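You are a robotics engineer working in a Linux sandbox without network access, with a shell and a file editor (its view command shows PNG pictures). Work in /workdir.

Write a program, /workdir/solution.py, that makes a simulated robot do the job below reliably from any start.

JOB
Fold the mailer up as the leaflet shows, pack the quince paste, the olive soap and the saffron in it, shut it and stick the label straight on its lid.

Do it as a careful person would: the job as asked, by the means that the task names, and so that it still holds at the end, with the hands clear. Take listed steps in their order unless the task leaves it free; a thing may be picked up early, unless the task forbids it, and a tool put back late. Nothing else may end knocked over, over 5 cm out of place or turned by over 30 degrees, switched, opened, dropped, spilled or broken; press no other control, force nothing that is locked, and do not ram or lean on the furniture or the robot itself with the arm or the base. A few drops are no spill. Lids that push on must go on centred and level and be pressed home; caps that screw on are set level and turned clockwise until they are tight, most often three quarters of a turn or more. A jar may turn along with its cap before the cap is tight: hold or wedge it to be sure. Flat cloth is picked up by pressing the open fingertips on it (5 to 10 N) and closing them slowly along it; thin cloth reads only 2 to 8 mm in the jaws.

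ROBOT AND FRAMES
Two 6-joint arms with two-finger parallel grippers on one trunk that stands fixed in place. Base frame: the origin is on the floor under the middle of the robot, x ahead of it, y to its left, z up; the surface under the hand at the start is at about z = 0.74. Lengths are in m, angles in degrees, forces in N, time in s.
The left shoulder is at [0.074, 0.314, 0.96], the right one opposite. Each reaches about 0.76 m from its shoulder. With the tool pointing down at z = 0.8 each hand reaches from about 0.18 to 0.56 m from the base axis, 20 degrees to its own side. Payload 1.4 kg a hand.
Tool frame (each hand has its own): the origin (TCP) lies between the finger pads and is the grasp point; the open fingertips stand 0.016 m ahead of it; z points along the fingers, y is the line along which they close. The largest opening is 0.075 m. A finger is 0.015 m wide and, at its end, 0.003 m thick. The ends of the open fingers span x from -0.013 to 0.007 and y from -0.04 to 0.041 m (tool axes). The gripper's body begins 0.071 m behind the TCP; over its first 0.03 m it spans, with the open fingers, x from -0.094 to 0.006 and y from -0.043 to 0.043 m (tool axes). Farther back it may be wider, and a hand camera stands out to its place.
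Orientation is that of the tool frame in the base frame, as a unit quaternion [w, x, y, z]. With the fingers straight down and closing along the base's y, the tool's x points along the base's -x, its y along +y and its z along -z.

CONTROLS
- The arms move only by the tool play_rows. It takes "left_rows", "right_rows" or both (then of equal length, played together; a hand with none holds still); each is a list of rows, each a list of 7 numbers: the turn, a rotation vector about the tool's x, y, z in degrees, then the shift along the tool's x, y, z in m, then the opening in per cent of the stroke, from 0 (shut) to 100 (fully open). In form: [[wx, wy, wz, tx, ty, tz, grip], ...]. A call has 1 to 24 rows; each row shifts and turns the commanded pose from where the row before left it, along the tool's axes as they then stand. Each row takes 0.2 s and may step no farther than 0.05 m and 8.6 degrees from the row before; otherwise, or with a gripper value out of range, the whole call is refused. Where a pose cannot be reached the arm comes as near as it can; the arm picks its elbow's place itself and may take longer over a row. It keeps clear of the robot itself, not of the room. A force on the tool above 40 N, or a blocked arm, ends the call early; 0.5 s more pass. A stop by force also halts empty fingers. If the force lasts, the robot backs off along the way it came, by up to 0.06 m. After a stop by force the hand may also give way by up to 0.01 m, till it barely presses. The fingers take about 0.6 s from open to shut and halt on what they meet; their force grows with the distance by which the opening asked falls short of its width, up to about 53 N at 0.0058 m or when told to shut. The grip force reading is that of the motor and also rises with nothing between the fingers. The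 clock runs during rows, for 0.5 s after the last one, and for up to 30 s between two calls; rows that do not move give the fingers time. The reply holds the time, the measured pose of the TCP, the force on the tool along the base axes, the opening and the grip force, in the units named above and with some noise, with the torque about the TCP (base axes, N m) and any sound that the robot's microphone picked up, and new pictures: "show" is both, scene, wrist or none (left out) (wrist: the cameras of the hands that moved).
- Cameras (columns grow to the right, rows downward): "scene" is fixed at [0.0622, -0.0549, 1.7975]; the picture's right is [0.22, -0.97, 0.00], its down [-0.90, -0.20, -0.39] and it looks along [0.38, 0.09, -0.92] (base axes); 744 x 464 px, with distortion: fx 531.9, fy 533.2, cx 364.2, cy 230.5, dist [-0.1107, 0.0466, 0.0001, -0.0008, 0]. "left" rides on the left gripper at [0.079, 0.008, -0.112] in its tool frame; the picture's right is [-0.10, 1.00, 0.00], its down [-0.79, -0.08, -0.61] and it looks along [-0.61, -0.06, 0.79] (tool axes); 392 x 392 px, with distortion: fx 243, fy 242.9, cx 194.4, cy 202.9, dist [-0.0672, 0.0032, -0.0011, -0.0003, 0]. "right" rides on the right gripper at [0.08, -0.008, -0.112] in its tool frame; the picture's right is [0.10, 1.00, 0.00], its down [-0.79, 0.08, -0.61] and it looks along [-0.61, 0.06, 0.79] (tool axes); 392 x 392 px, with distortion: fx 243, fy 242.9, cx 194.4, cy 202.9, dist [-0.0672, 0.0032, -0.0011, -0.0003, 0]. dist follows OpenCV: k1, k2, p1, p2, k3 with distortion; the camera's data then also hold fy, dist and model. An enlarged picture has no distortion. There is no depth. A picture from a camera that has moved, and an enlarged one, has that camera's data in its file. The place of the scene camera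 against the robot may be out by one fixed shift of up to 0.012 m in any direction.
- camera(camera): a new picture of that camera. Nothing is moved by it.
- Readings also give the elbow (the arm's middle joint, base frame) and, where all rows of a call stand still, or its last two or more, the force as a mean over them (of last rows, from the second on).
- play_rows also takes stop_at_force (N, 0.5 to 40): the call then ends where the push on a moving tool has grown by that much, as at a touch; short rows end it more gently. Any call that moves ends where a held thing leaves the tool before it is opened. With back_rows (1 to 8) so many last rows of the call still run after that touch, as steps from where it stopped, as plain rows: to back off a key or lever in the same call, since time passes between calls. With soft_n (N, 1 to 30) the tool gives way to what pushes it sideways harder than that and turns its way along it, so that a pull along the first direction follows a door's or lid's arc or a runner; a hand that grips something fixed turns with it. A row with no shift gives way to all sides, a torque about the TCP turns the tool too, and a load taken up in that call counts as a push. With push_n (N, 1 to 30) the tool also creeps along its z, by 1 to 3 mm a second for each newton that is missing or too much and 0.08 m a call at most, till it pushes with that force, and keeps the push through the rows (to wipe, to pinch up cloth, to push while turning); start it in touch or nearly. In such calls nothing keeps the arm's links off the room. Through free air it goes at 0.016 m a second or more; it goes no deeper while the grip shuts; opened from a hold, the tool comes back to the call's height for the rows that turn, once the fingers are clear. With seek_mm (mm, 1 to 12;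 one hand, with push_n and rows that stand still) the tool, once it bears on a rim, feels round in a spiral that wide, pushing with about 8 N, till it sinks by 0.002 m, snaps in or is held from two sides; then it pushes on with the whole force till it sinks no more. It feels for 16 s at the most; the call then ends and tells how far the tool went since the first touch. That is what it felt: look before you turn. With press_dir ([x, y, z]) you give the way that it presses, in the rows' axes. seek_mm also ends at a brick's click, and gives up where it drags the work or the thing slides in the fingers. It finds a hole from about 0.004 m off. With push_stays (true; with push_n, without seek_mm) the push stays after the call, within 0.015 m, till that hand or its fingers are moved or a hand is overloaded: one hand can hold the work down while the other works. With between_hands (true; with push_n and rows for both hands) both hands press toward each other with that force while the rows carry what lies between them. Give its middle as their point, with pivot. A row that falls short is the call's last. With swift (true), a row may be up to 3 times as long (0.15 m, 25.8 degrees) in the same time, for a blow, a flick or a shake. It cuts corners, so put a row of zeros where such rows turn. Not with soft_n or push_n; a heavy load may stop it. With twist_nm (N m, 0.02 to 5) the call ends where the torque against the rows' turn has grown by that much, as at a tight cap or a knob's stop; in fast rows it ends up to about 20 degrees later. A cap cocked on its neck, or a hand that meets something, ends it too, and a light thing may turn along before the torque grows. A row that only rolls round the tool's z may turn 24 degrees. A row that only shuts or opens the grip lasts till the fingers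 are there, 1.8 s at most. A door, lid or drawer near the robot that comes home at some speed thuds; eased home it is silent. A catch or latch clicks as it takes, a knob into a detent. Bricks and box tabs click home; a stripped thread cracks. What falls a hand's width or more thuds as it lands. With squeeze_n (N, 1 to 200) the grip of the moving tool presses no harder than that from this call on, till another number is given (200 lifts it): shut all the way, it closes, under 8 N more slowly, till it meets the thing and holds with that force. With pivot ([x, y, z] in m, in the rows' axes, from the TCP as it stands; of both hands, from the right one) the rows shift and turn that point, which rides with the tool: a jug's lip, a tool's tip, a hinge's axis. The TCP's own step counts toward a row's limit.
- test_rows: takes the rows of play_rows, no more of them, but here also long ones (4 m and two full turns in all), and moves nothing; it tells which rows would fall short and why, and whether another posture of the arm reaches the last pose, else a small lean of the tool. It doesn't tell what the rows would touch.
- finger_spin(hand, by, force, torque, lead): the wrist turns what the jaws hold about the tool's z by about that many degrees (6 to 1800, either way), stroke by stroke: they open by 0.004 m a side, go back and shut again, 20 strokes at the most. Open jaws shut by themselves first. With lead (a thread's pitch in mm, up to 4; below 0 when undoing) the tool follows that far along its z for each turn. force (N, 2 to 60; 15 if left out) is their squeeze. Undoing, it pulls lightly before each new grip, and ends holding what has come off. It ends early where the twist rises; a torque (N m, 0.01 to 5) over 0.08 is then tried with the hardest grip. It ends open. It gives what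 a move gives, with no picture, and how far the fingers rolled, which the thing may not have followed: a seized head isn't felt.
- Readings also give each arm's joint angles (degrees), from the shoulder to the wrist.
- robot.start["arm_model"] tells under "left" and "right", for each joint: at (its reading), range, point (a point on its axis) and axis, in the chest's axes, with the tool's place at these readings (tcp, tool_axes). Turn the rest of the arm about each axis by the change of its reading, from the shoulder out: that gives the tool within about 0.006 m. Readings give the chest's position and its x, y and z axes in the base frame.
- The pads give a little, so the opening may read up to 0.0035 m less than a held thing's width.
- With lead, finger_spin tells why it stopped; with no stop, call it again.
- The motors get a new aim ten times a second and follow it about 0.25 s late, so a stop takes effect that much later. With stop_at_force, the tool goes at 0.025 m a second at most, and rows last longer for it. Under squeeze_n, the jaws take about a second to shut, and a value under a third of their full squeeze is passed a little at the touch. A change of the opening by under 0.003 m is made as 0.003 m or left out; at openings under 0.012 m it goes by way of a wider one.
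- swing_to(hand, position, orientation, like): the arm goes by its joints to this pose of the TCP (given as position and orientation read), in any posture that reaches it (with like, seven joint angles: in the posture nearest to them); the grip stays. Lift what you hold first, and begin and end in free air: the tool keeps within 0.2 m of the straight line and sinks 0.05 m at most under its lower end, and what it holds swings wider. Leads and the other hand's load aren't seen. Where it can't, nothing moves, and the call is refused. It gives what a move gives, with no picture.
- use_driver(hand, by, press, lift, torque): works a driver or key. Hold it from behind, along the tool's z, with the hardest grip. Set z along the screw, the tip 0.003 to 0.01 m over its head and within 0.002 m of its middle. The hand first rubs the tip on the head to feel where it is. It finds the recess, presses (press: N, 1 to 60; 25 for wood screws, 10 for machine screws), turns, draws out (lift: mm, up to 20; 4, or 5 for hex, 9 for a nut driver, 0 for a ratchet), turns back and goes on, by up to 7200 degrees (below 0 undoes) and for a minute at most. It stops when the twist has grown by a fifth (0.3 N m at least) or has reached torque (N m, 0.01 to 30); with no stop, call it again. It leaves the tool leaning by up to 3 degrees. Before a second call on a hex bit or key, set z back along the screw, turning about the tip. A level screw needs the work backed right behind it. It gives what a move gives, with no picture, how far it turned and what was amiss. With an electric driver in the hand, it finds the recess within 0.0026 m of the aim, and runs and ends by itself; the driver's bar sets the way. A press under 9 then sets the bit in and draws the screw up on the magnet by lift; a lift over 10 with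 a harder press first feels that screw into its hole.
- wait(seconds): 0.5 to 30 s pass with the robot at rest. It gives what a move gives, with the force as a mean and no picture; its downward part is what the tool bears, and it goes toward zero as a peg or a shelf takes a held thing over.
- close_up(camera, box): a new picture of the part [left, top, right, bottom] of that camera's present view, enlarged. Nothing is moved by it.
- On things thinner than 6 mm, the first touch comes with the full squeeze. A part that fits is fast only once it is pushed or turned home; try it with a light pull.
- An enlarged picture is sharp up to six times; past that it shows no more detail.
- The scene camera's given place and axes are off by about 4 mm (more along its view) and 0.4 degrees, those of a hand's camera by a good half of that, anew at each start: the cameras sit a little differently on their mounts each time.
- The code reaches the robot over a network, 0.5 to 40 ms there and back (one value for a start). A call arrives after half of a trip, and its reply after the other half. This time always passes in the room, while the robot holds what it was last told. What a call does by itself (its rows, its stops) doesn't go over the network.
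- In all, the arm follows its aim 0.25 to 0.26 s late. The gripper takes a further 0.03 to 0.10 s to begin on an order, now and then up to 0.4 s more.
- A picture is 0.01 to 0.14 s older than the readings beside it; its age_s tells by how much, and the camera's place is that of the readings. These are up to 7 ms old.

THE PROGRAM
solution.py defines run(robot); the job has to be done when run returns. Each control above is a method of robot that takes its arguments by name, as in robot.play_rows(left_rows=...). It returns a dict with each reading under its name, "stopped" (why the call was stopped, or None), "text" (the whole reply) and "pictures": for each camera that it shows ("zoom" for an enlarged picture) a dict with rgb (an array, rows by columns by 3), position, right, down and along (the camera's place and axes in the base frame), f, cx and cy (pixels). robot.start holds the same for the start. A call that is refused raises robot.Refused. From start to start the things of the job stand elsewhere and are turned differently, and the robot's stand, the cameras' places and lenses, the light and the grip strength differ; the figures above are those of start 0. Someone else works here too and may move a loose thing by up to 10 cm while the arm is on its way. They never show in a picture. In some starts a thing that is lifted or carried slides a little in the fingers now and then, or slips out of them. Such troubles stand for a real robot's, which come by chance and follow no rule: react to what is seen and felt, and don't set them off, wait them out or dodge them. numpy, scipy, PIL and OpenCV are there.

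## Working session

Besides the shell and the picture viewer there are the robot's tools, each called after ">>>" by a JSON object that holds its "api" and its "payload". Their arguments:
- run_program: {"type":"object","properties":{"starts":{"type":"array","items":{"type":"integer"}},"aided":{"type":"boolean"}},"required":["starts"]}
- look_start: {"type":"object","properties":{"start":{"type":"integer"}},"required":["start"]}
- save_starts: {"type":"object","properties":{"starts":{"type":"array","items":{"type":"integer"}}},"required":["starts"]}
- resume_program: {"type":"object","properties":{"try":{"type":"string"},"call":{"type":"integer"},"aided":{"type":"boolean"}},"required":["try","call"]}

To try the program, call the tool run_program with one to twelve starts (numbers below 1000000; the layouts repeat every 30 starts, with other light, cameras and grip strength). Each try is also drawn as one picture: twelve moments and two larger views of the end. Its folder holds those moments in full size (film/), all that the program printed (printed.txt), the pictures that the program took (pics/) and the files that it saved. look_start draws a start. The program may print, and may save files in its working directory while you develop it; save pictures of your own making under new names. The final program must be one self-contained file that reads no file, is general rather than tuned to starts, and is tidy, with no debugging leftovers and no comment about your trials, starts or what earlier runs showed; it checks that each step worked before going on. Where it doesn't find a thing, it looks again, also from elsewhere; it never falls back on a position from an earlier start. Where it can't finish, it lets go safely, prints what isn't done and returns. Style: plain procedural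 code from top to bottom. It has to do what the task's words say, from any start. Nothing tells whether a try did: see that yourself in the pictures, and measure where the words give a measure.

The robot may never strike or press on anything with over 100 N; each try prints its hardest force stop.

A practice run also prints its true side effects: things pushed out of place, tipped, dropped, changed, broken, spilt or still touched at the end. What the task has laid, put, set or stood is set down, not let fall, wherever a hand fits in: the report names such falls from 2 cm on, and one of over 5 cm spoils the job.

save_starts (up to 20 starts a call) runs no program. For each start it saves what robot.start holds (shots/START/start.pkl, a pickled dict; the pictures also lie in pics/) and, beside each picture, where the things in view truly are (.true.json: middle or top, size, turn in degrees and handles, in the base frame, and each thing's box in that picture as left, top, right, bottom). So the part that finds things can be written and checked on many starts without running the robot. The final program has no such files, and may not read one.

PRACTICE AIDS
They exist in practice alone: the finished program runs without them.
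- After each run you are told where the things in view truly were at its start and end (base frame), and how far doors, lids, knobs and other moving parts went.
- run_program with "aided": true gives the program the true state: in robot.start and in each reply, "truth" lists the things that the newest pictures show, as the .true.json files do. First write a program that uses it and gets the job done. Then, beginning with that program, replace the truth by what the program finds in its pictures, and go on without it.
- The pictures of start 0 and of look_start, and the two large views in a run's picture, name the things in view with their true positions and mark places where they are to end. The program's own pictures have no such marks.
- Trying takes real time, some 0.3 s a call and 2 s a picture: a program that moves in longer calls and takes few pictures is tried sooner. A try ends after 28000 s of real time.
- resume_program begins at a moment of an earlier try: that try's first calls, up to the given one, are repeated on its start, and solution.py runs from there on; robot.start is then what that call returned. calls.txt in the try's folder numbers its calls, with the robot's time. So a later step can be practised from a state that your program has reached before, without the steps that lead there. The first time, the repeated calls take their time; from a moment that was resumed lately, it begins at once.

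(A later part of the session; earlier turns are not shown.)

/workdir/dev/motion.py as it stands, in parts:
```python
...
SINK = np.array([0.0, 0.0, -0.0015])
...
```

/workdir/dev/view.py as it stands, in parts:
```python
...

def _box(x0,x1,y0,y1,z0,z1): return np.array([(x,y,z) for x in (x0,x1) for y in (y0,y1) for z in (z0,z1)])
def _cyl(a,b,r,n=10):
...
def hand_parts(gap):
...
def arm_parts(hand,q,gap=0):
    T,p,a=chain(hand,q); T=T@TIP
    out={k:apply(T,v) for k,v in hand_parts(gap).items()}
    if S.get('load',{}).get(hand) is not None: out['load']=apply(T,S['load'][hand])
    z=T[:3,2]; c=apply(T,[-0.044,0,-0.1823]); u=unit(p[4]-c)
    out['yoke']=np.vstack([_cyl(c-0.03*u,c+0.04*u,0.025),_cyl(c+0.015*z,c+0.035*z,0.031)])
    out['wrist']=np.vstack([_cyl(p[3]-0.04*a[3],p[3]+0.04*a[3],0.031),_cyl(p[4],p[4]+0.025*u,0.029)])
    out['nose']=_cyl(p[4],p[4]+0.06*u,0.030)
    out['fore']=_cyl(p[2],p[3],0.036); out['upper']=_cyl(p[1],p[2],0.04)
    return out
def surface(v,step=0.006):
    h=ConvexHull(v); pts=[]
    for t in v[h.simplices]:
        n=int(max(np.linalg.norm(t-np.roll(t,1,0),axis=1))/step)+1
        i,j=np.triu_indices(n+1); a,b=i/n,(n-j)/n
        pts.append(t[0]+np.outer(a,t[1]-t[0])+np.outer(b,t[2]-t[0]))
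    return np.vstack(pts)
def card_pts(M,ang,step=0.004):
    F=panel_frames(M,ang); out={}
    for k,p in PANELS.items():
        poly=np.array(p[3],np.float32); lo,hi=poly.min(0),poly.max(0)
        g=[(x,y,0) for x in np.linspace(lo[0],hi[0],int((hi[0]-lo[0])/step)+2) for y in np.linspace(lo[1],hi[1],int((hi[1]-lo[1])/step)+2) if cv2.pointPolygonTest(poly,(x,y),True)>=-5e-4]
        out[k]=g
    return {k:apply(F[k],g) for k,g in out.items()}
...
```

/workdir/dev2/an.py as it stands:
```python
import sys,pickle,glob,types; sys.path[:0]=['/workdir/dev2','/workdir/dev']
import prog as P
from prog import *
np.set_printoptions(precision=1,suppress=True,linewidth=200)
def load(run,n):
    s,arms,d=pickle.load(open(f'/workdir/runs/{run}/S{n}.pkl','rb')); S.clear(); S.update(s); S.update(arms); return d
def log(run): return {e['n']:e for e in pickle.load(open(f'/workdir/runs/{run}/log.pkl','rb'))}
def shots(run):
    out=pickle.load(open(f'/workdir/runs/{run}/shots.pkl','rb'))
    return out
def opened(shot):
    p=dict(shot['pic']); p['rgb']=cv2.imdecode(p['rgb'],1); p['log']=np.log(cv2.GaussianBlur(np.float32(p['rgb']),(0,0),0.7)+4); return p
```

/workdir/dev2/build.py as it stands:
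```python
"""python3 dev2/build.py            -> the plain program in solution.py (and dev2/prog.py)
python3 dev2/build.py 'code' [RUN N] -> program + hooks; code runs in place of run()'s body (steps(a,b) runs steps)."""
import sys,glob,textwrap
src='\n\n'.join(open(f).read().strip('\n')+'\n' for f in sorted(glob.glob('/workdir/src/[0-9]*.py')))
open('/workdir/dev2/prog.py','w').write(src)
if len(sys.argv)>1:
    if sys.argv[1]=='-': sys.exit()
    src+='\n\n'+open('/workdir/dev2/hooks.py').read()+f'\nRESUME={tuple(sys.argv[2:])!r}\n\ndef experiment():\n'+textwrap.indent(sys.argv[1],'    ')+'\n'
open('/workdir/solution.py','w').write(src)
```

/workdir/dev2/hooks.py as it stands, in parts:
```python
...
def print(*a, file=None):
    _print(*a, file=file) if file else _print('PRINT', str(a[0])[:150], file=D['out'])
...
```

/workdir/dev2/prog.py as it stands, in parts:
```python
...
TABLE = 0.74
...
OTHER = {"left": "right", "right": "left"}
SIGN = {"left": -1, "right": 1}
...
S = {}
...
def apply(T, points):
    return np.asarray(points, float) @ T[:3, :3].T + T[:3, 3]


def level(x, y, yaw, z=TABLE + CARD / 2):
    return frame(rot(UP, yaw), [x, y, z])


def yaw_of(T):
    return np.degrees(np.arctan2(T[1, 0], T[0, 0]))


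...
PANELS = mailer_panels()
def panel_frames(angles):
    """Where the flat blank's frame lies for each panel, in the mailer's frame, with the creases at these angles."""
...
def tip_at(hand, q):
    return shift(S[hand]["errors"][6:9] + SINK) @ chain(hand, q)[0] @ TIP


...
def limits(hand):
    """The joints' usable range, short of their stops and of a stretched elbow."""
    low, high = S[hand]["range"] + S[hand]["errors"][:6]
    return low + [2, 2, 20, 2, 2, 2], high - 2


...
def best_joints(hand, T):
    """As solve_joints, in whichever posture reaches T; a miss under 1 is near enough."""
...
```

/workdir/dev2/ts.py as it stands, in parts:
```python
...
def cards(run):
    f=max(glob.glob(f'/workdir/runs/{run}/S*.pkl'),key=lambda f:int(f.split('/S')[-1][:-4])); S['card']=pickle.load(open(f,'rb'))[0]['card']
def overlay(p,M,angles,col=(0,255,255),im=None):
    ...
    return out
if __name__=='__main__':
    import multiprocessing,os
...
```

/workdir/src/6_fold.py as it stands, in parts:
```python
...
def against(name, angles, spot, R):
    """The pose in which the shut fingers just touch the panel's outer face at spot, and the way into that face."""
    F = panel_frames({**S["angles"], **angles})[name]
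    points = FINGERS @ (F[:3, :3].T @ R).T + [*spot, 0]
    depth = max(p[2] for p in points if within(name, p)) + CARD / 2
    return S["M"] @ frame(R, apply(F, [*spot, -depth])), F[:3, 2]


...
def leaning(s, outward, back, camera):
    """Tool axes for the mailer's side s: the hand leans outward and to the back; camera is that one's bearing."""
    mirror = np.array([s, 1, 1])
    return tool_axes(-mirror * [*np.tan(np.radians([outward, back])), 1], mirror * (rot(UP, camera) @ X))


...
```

```bash
cd /workdir; grep -E "^ *(839|845|846|847|848|859|861)\b" runs/096_start3/calls.txt | cut -c1-420; python3 - <<'E'
import sys; sys.path[:0]=['/workdir/dev2','/workdir/dev']
from an import *
L=log('096_start3')
for n in (837,839,841,846,848,851,857,859,861): print(n,L[n]['q']['right'],L[n]['aim']['right'],L[n]['F']['right'])
load('096_start3',848); print(S['reply']['text'][:900])
E
```

```text
839 789.3 s play_rows
845 796.5 s test_rows
846 797.4 s play_rows
847 797.4 s test_rows
848 798.7 s play_rows
859 806.1 s play_rows
861 807.5 s play_rows
837 [ 36.9  39.   97.8  29.3  62.1 -61.7] [ 37.   39.2  97.3  28.8  62.4 -61.5] [1.2, 0.3, 20.0]
839 [ 36.9  39.   97.7  28.9  62.  -61.6] [ 37.   39.2  97.3  28.8  62.4 -61.5] [0.3, 0.2, 4.8]
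841 [ 36.9  39.   97.7  28.9  62.  -61.6] [ 37.   39.2  97.3  28.8  62.4 -61.5] [0.0, 1.3, 4.3]
846 [ 37.1  38.9  98.2  28.6  62.  -61.5] [ 37.   38.8  98.1  28.5  62.4 -61.5] [4.8, 1.6, -2.7]
848 [ 37.1  39.1  98.1  28.8  62.1 -61.5] [ 37.   38.8  98.1  28.5  62.4 -61.5] [-0.6, 0.3, -1.0]
851 [ 37.1  39.1  98.1  28.8  62.1 -61.5] [ 37.1  39.1  98.1  28.8  62.1 -61.5] [-0.1, 0.3, 0.0]
857 [ 37.1  39.   98.1  28.8  62.1 -61.5] [ 37.1  39.1  98.1  28.8  62.1 -61.5] [-0.4, 0.4, 0.0]
859 [ 37.   39.   93.4  32.4  61.9 -61.6] [ 37.1  39.   98.1  28.8  62.1 -61.5] [3.6, 1.7, -0.8]
861 [ 37.1  39.   93.4  32.3  61.9 -61.5] [ 37.1  39.   98.1  28.8  62.1 -61.5] [1.4, -0.3, -0.3]
time_s: 798.7
left_position: [0.3078, 0.3104, 0.9302]
left_orientation: [0.114, -0.034, 0.907, -0.405]
left_ft_force: [1.8, 1.3, -0.9]
left_mean force: [2.33, 1.35, -0.05]
left_ft_torque: [-0.04, -0.01, 0.01]
left_opening: 0.07
left_grasp_force: 0.1
left_joint angles: [-28.7, 11.3, 0.0, 116.0, 65.1, 41.5, -30.1]
left_elbow: [0.1228, 0.335, 1.2189]
right_position: [0.3754, -0.0065, 0.7849]
right_orientation: [-0.147, 0.756, -0.604, -0.204]
right_ft_force: [-0.6, 0.3, -1.0]
right_mean force: [-0.27, -0.31, -0.45]
right_ft_torque: [0.03, 0.01, 0.0]
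right_opening: 0.0192
right_grasp_force: 0.0
right_joint angles: [37.6, 39.9, 0.0, 97.2, 31.2, 63.2, -62.3]
right_elbow: [0.21, -0.1851, 1.163]
right hand out of reach, approached as far as the arm can: row 1 (row 1: the arm can't take that pose from this posture; short by 0.0 m and 3.0 degrees)
right joints allow a turn about the tool's z of: [1
```

```bash
cd /workdir; grep -n "def resync" -A14 dev/motion.py; cat > dev2/near.py <<'E'
"""near.py RUN first last [limit mm]: near misses of the arms at the measured poses of a run"""
import sys; sys.path[:0]=['/workdir/dev2']
from an import *
from scipy.spatial import ConvexHull
import re as _re
src=open('/workdir/dev/view.py').read()
exec(src[src.index('def _box'):src.index('def card_pts')].replace("    if S.get('load',{}).get(hand) is not None: out['load']=apply(T,S['load'][hand])\n",""))
FLAT={}
for k,p in PANELS.items():
    poly=np.array(p[3],np.float32); lo,hi=poly.min(0),poly.max(0)
    FLAT[k]=np.array([(x,y,0) for x in np.linspace(lo[0],hi[0],int((hi[0]-lo[0])/.003)+2) for y in np.linspace(lo[1],hi[1],int((hi[1]-lo[1])/.003)+2) if cv2.pointPolygonTest(poly,(x,y),True)>=-5e-4])
def sdist(v,pts):
    e=ConvexHull(v).equations
    return (pts@e[:,:3].T+e[:,3]).max(1).min()
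def short(k): return ''.join(w[0] for w in k.split()).upper() if ' ' in k else k
def near(qs,gaps,M,angles,limit=0.004,tips=True):
    F=panel_frames(angles); C={k:apply(M@F[k],g) for k,g in FLAT.items()}; out=[]; parts={}
    for h,q in qs.items():
        parts[h]={n:v+S[h]['errors'][6:9]+SINK for n,v in arm_parts(h,q,gaps[h]).items()}
        for n,v in parts[h].items():
            if n[:3]=='tip' and not tips: continue
            if n[:3]!='tip' and v[:,2].min()-TABLE<limit: out.append(f"{h[0]}.{n}/table {1e3*(v[:,2].min()-TABLE):.0f}")
            for k,g in C.items():
                if np.linalg.norm(g.mean(0)-v.mean(0))<0.35 and (d:=sdist(v,g)-0.0015)<limit: out.append(f"{h[0]}.{n}/{short(k)} {d*1e3:.0f}")
    if len(qs)==2:
        for n,v in parts['left'].items():
            for m,w in parts['right'].items():
                if np.linalg.norm(v.mean(0)-w.mean(0))<0.3 and (d:=max(sdist(v,surface(w,.01)),sdist(w,surface(v,.01))))<limit+0.006: out.append(f"l.{n}/r.{m} {d*1e3:.0f}")
    return out
def last_state(run):
    return load(run,max(int(f.split('/S')[-1][:-4]) for f in glob.glob(f'/workdir/runs/{run}/S*.pkl')))
if __name__=='__main__':
    run=sys.argv[1]; last_state(run)
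    for n,e in log(run).items():
        if int(sys.argv[2])<=n<=int(sys.argv[3]) and e['fn'][-1]!='pause':
            M=level(*e['true'][:2,3],yaw_of(e['true']))
            print(n,*near(e['q'],e['gap'],M,e['angles'],float(sys.argv[4])/1e3 if sys.argv[4:] else 0.004),sep=', ')
E
python3 dev2/build.py -; python3 dev2/near.py 096_start2 609 619 6; python3 dev2/near.py 096_start6 1 1;  n=$(grep -E "push_ear\(left,back" runs/096_start6/log.txt | head -1 | sed -E 's/.*@([0-9]+)-([0-9]+).*/\1/'); python3 dev2/near.py 096_start6 $((n+14)) $((n+26)) 6
```

```text
280:def resync(hand):
281-    """Makes the robot's commanded pose the one on record again."""
282-    T = S["cmd"][hand]
283-    x, y, z, w = Rotation.from_matrix(T[:3, :3]).as_quat()
284-    call("swing_to", hand=hand, position=T[:3, 3].tolist(), orientation=[w, x, y, z], like=S["reply"][hand + "_joint angles"])
609, l.tip1/LBE -0, l.tip-1/LBE -1, l.fin-1/LBE 5, r.tip1/front -3, r.fin1/front -2, r.tip-1/front 2, r.fin-1/front 1
611, l.tip1/LBE 0, l.tip-1/LBE -1, r.tip1/front -3, r.fin1/front -2, r.tip-1/front 2, r.fin-1/front 1
613, l.tip1/LBE 1, l.tip-1/LBE 0, r.tip1/front -3, r.fin1/front -2, r.tip-1/front 2, r.fin-1/front 1
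615, l.tip1/LBE 2, l.tip-1/LBE 1, l.root-1/LW 4, r.tip1/front -3, r.fin1/front -3, r.tip-1/front 2, r.fin-1/front 1
617, l.tip1/LBE 2, l.tip-1/LBE 1, r.tip1/front -0, r.fin1/front -0, r.tip-1/front -1, r.fin-1/front -1
619, l.tip1/base 5, l.tip1/LBE 1, l.tip-1/LBE -1, r.tip1/front -0, r.fin1/front -0, r.tip-1/front -1, r.fin-1/front -1
554, l.tip1/LBE 1, l.tip-1/LBE 0, l.fin-1/LBE 4, r.tip1/front -3, r.fin1/front -3, r.tip-1/front 2, r.fin-1/front 2
556, l.tip1/LBE 0, l.tip-1/LBE -1, l.fin-1/LBE 5, r.tip1/front -3, r.fin1/front -3, r.tip-1/front 2, r.fin-1/front 2
558, l.tip1/LBE 1, l.tip-1/LBE -1, r.tip1/front -3, r.fin1/front -3, r.tip-1/front 2, r.fin-1/front 2
560, l.tip1/LBE 1, l.tip-1/LBE -0, r.tip1/front -3, r.fin1/front -3, r.tip-1/front 2, r.fin-1/front 2
562, l.tip1/LBE 1, l.tip-1/LBE -1, l.root-1/LW 3, r.tip1/front -3, r.fin1/front -3, r.tip-1/front 2, r.fin-1/front 2
564, l.tip1/LBE 1, l.root1/LW 4, l.tip-1/LBE 0, l.root-1/LW 0, l.body/LW 5, r.tip1/front -2, r.fin1/front -2, r.tip-1/front 2, r.fin-1/front 1
566, l.tip1/LBE 1, l.root1/LW 0, l.tip-1/LBE 0, l.root-1/LW -0, l.body/LW 4, r.tip1/front -2, r.fin1/front -2, r.tip-1/front 2, r.fin-1/front 1
```

```bash
cd /workdir; python3 dev2/near.py 096_start2 613 619 16 | sed -E 's/, r\.[a-z0-9-]+\/front -?[0-9]+//g; s/, l.tip[-1]*\/[A-Za-z]+ -?[0-9]+//g'; python3 - <<'E'
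import sys; sys.path[:0]=['/workdir/dev2','/workdir/dev']
from an import *
L=log('096_start2')
for n in (611,613,615,617,619,622): print(n,L[n]['q']['left']-L[n]['aim']['left'],L[n]['q']['left'],L[n]['F']['right'],L[n]['q']['right']-L[n]['aim']['right'])
E
grep -E "mailer (lid|left lid wing|back wall|left front ear)" runs/096_start2/printed.txt | head; grep -E "push_ear\(left" runs/096_start2/log.txt | cut -c1-140
```

```text
613, l.fin1/LBE 14, l.fin-1/LBE 12, l.root-1/LW 12, l.body/LW 8, r.tip1/RI 15, r.fin1/RT 14, r.fin1/RI 14, r.root1/RT 14, r.root1/RI 14, r.tip-1/RI 15, r.fin-1/RT 13, r.fin-1/RI 13, r.root-1/RT 13, r.root-1/RI 13
615, l.fin1/LBE 15, l.fin-1/LBE 15, l.root-1/LW 4, l.body/LW 7, r.tip1/RI 15, r.fin1/RT 14, r.fin1/RI 14, r.root1/RT 14, r.root1/RI 14, r.tip-1/RI 15, r.fin-1/RT 14, r.fin-1/RI 14, r.root-1/RT 14, r.root-1/RI 14
617, l.fin1/LBE 13, l.fin-1/LBE 11, l.root-1/LW 8, l.body/LW 9, r.fin1/RT 15, r.fin1/RI 15, r.root1/RT 15, r.root1/RI 15, r.fin-1/RT 15, r.fin-1/RI 15, r.root-1/RT 15, r.root-1/RI 15
619, l.fin1/LBE 11, l.fin-1/LBE 10, l.root-1/LW 10, l.body/LW 11, r.fin1/RT 16, r.fin1/RI 16, r.root1/RT 16, r.root1/RI 16, r.fin-1/RT 16, r.fin-1/RI 16, r.root-1/RT 16, r.root-1/RI 16
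611 [ 0.2 -0.2  0.1 -0.5 -0.5 -0.7] [ -7.8  31.8 141.5 -31.8  55.8  31.3] [-1.3, 1.0, 11.2] [-0.1 -0.2  0.6 -0.3 -0.4 -0.3]
613 [ 0.2 -0.1  0.  -0.7 -0.  -0.4] [ -4.1  30.7 143.4 -34.6  59.8  32.4] [-1.6, 0.2, 9.9] [-0.1 -0.2  0.6 -0.3 -0.4 -0.3]
615 [-0.3 -0.2 -0.2 -0.4  1.1 -0.3] [ -0.7  30.2 143.1 -35.3  64.7  33. ] [1.0, 0.4, 9.6] [-0.1 -0.2  0.6 -0.3 -0.3 -0.2]
617 [-0.9  0.  -0.3 -0.1  2.3  0.1] [  1.5  30.2 141.9 -34.5  69.   32.6] [-1.5, -0.6, 10.1] [-0.4 -0.2  0.6 -0.4 -0.3  0.9]
619 [-1.1 -0.1 -0.   0.4  2.3  0.9] [  2.9  30.2 140.8 -33.3  70.8  32.5] [-0.9, -2.6, 9.5] [-0.9 -0.2  0.6 -0.4 -0.2  1.3]
622 [-0.5  0.4 -0.1  0.1  0.4 -1.4] [ -6.   29.4 142.3 -30.4  62.7  22.3] [-0.1, -1.4, 9.2] [-0.9 -0.2  0.6 -0.2 -0.2  1.2]
.push_ear(left,back) @595-626 571s M(424,97,-88.4) t0 mine[-11.5,-11.1,1.9] ba89 fr91 LBE58 LFE-12 li-7 RBE90 RFE90 RI96 RO90 RT84 tu14
.push_ear(left,back) @629-654 596s M(427,94,-89.4) t0 mine[-4.9,-5.3,-0.1] ba89 fr91 LBE60 LFE-12 li-7 RBE90 RFE90 RI96 RO90 RT84 tu14
.push_ear(left,back) @699-724 670s M(423,100,-89.4) t0 mine[-5.7,-8.1,2.1] ba89 fr91 LBE61 LFE-12 li-7 RBE90 RFE90 RI96 RO90 RT84 tu14
.push_ear(left,back) @727-752 694s M(426,97,-89.4) t1 mine[-4.5,-5.5,-0.6] ba89 fr91 LBE62 LFE-12 li-7 RBE90 RFE90 RI96 RO90 RT84 tu14
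.push_ear(left,back) @797-822 768s M(423,98,-88.4) t0 mine[-7.4,-7.3,1.0] ba89 fr91 LBE62 LFE-12 li-7 RBE90 RFE90 RI96 RO90 RT84 tu14
.push_ear(left,back) @825-850 793s M(425,95,-89.4) t0 mine[-4.5,-3.7,-0.3] ba89 fr91 LBE62 LFE-12 li-7 RBE90 RFE90 RI96 RO90 RT84 tu14
```

```bash
cd /workdir; cat > dev2/plan.py <<'E'
"""clearance of planned poses: from plan import *; load a checkpoint, then clearance(hand,T,gap,angles)"""
import sys; sys.path[:0]=['/workdir/dev2']
from near import *
def cloud(M,angles,skip=()):
    F=panel_frames(angles); names=[k for k in FLAT if k not in skip]
    return np.vstack([apply(M@F[k],FLAT[k][::2]) for k in names]),np.concatenate([[short(k)]*len(FLAT[k][::2]) for k in names])
_eq={}
def clearance(hand,T,gap,pts,names,other=None,tips=False):
    q,miss=best_joints(hand,T)
    if miss>0.1: return -50,'reach',q
    low,high=limits(hand); out=[(min(*(q-low),*(high-q))*2.5,'joint')]
    W=tip_at(hand,q); loc=apply(np.linalg.inv(W),pts); g=round(gap,3)
    if g not in _eq: _eq[g]={n:ConvexHull(v).equations for n,v in hand_parts(g).items()}
    for n,e in _eq[g].items():
        if n[:3]=='tip' and not tips: continue
        d=(loc@e[:,:3].T+e[:,3]).max(1); i=d.argmin(); out.append(((d[i]-0.0015)*1e3*(2.5 if n[:3] in('fin','tip') else 1),f'{n}/{names[i]}'))
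    parts=arm_parts(hand,q,gap)
    for n,v in parts.items():
        v=v+S[hand]['errors'][6:9]
        if n[:3] not in('tip','fin'): out.append(((v[:,2].min()-TABLE-0.003)*1e3,n+'/table'))
        if n in('yoke','wrist','nose','fore'): out.append(((sdist(v,pts[::3])-0.0015)*1e3,n+'/card'))
        if n!='upper': out.append((np.maximum(v[:,0]-0.157,np.abs(v[:,2]-0.87)-0.025).min()*1e3-15,n+'/plate'))
        if other is not None and n!='upper' and np.linalg.norm(other-v.mean(0),axis=1).min()<0.2: out.append((sdist(v,other)*1e3,n+'/other'))
    c,w=min(out); return c,w,q
def other_cloud(hand,gap=0.002):
    return np.vstack([surface(v,0.02) for n,v in arm_parts(hand,S[hand]['aim'],gap).items() if n!='upper'])+S[hand]['errors'][6:9]
E
cat > /tmp/t.py <<'E'
import sys; sys.path[:0]=['/workdir/dev2']
from plan import *
hand=sys.argv[1]; s=SIGN[hand]
n=int(__import__('re').findall(r'push_ear\(%s,back\) @(\d+)'%hand,open('/workdir/runs/096_start2/log.txt').read())[0])
load('096_start2',n); oth=other_cloud(OTHER[hand]); name=f'{hand} back ear'
S['angles'].update(back=90,lid=-5); S['angles'][f'{hand} front ear']=-25
for a,cur in ((-40,(44,0,285)),(-10,(44,-5,285)),(20,(44,-10,285)),(45,(42,-28,270)),(75,(38,-40,255)),(100,(36,-40,258)),(125,(35,-40,261)),(155,(33,-40,265))):
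    pts,names=cloud(S['M'],{**S['angles'],name:a},[name]); res=[]
    f=lambda att:clearance(hand,against(name,{name:a},(0.124*s,0.071),leaning(s,*att))[0],0,pts,names,oth)
    for att in itertools.product((20,28,36,44,52),(-50,-40,-30,-20,-10,0),(250,270,290,310,330,350)):
        res.append((round(f(att)[0]),att))
    res.sort(reverse=True); c=f(cur); print(a,'now',round(c[0]),c[1],'best',*res[:7])
E
python3 /tmp/t.py left > /tmp/a.txt & python3 /tmp/t.py right > /tmp/b.txt; wait; cat /tmp/a.txt /tmp/b.txt | sed 's/, /,/g'
```

```text
-40 now 14 body/LW best (26,(52,0,270)) (24,(52,-10,250)) (24,(44,0,270)) (23,(52,-20,250)) (23,(44,-10,250)) (23,(36,0,270)) (20,(36,-10,250))
-10 now 10 body/LW best (20,(52,0,290)) (20,(52,0,270)) (19,(52,0,310)) (19,(52,0,250)) (19,(52,-10,270)) (19,(44,0,250)) (18,(52,-10,290))
20 now 8 body/LW best (22,(52,0,270)) (22,(52,-10,270)) (22,(52,-10,250)) (21,(52,-20,250)) (21,(44,-40,250)) (20,(52,-20,270)) (20,(52,-30,250))
45 now 10 body/LW best (21,(52,-10,250)) (21,(52,-20,250)) (21,(44,-40,250)) (20,(52,-30,250)) (20,(44,-30,250)) (20,(36,-40,250)) (20,(28,-50,330))
75 now 15 body/LW best (21,(44,-40,250)) (21,(28,-50,250)) (20,(52,-30,250)) (20,(20,-50,250)) (18,(44,-30,350)) (18,(36,-50,250)) (17,(52,-40,270))
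100 now 5 body/LW best (18,(36,-50,250)) (17,(28,-20,350)) (16,(52,-40,250)) (16,(44,-50,270)) (16,(44,-50,250)) (14,(36,-20,350)) (13,(52,-50,270))
125 now -3 root-1/LW best (13,(52,-50,250)) (13,(36,-50,270)) (12,(44,-50,250)) (12,(36,-20,350)) (10,(44,-20,350)) (10,(36,-50,250)) (10,(28,-50,270))
155 now -8 root-1/LW best (11,(28,-50,270)) (9,(44,-30,350)) (9,(36,-30,350)) (9,(20,-50,270)) (7,(36,-50,270)) (6,(28,-30,350)) (6,(20,-30,350))
-40 now 14 body/RW best (25,(52,0,270)) (24,(52,-10,250)) (24,(44,0,270)) (23,(52,-20,250)) (23,(44,-10,250)) (23,(36,0,270)) (20,(28,0,270))
-10 now 11 body/RW best (21,(52,0,290)) (19,(52,0,310)) (19,(52,0,270)) (19,(52,0,250)) (19,(52,-10,290)) (19,(52,-10,270)) (19,(52,-20,270))
20 now 9 body/RW best (22,(52,-10,270)) (22,(52,-10,250)) (21,(52,0,270)) (21,(52,-20,250)) (21,(44,-40,250)) (20,(52,-20,270)) (20,(52,-30,250))
45 now 11 body/RW best (21,(52,-10,250)) (21,(52,-20,250)) (21,(44,-40,250)) (20,(52,-30,250)) (20,(36,-40,250)) (20,(28,-50,330)) (19,(52,0,250))
75 now 17 body/RW best (23,(20,-50,250)) (21,(44,-40,250)) (21,(28,-50,250)) (20,(52,-30,250)) (20,(36,-30,350)) (19,(36,-40,330)) (18,(52,-20,250))
100 now 3 body/RW best (18,(36,-50,250)) (17,(52,-40,250)) (17,(44,-30,350)) (16,(44,-50,270)) (16,(44,-50,250)) (16,(28,-50,250)) (14,(36,-20,350))
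125 now -2 root1/RW best (14,(44,-50,250)) (14,(28,-20,350)) (14,(20,-20,350)) (13,(52,-50,250)) (13,(36,-50,270)) (12,(36,-20,350)) (12,(36,-50,250))
155 now -8 root1/RW best (15,(28,-30,350)) (13,(20,-30,350)) (12,(36,-30,350)) (11,(28,-50,270)) (10,(44,-30,350)) (9,(28,-50,250)) (9,(20,-50,270))
```

```bash
cd /workdir; ls; wc -l src/*
```

```text
dev
dev2
pics
runs
shots
solution.py
src
src_086
start0
  204 src/1_geometry.py
  315 src/2_motion.py
  375 src/3_vision.py
  151 src/4_fit.py
  226 src/5_goods.py
  433 src/6_fold.py
  192 src/7_close.py
   54 src/8_run.py
 1950 total
```

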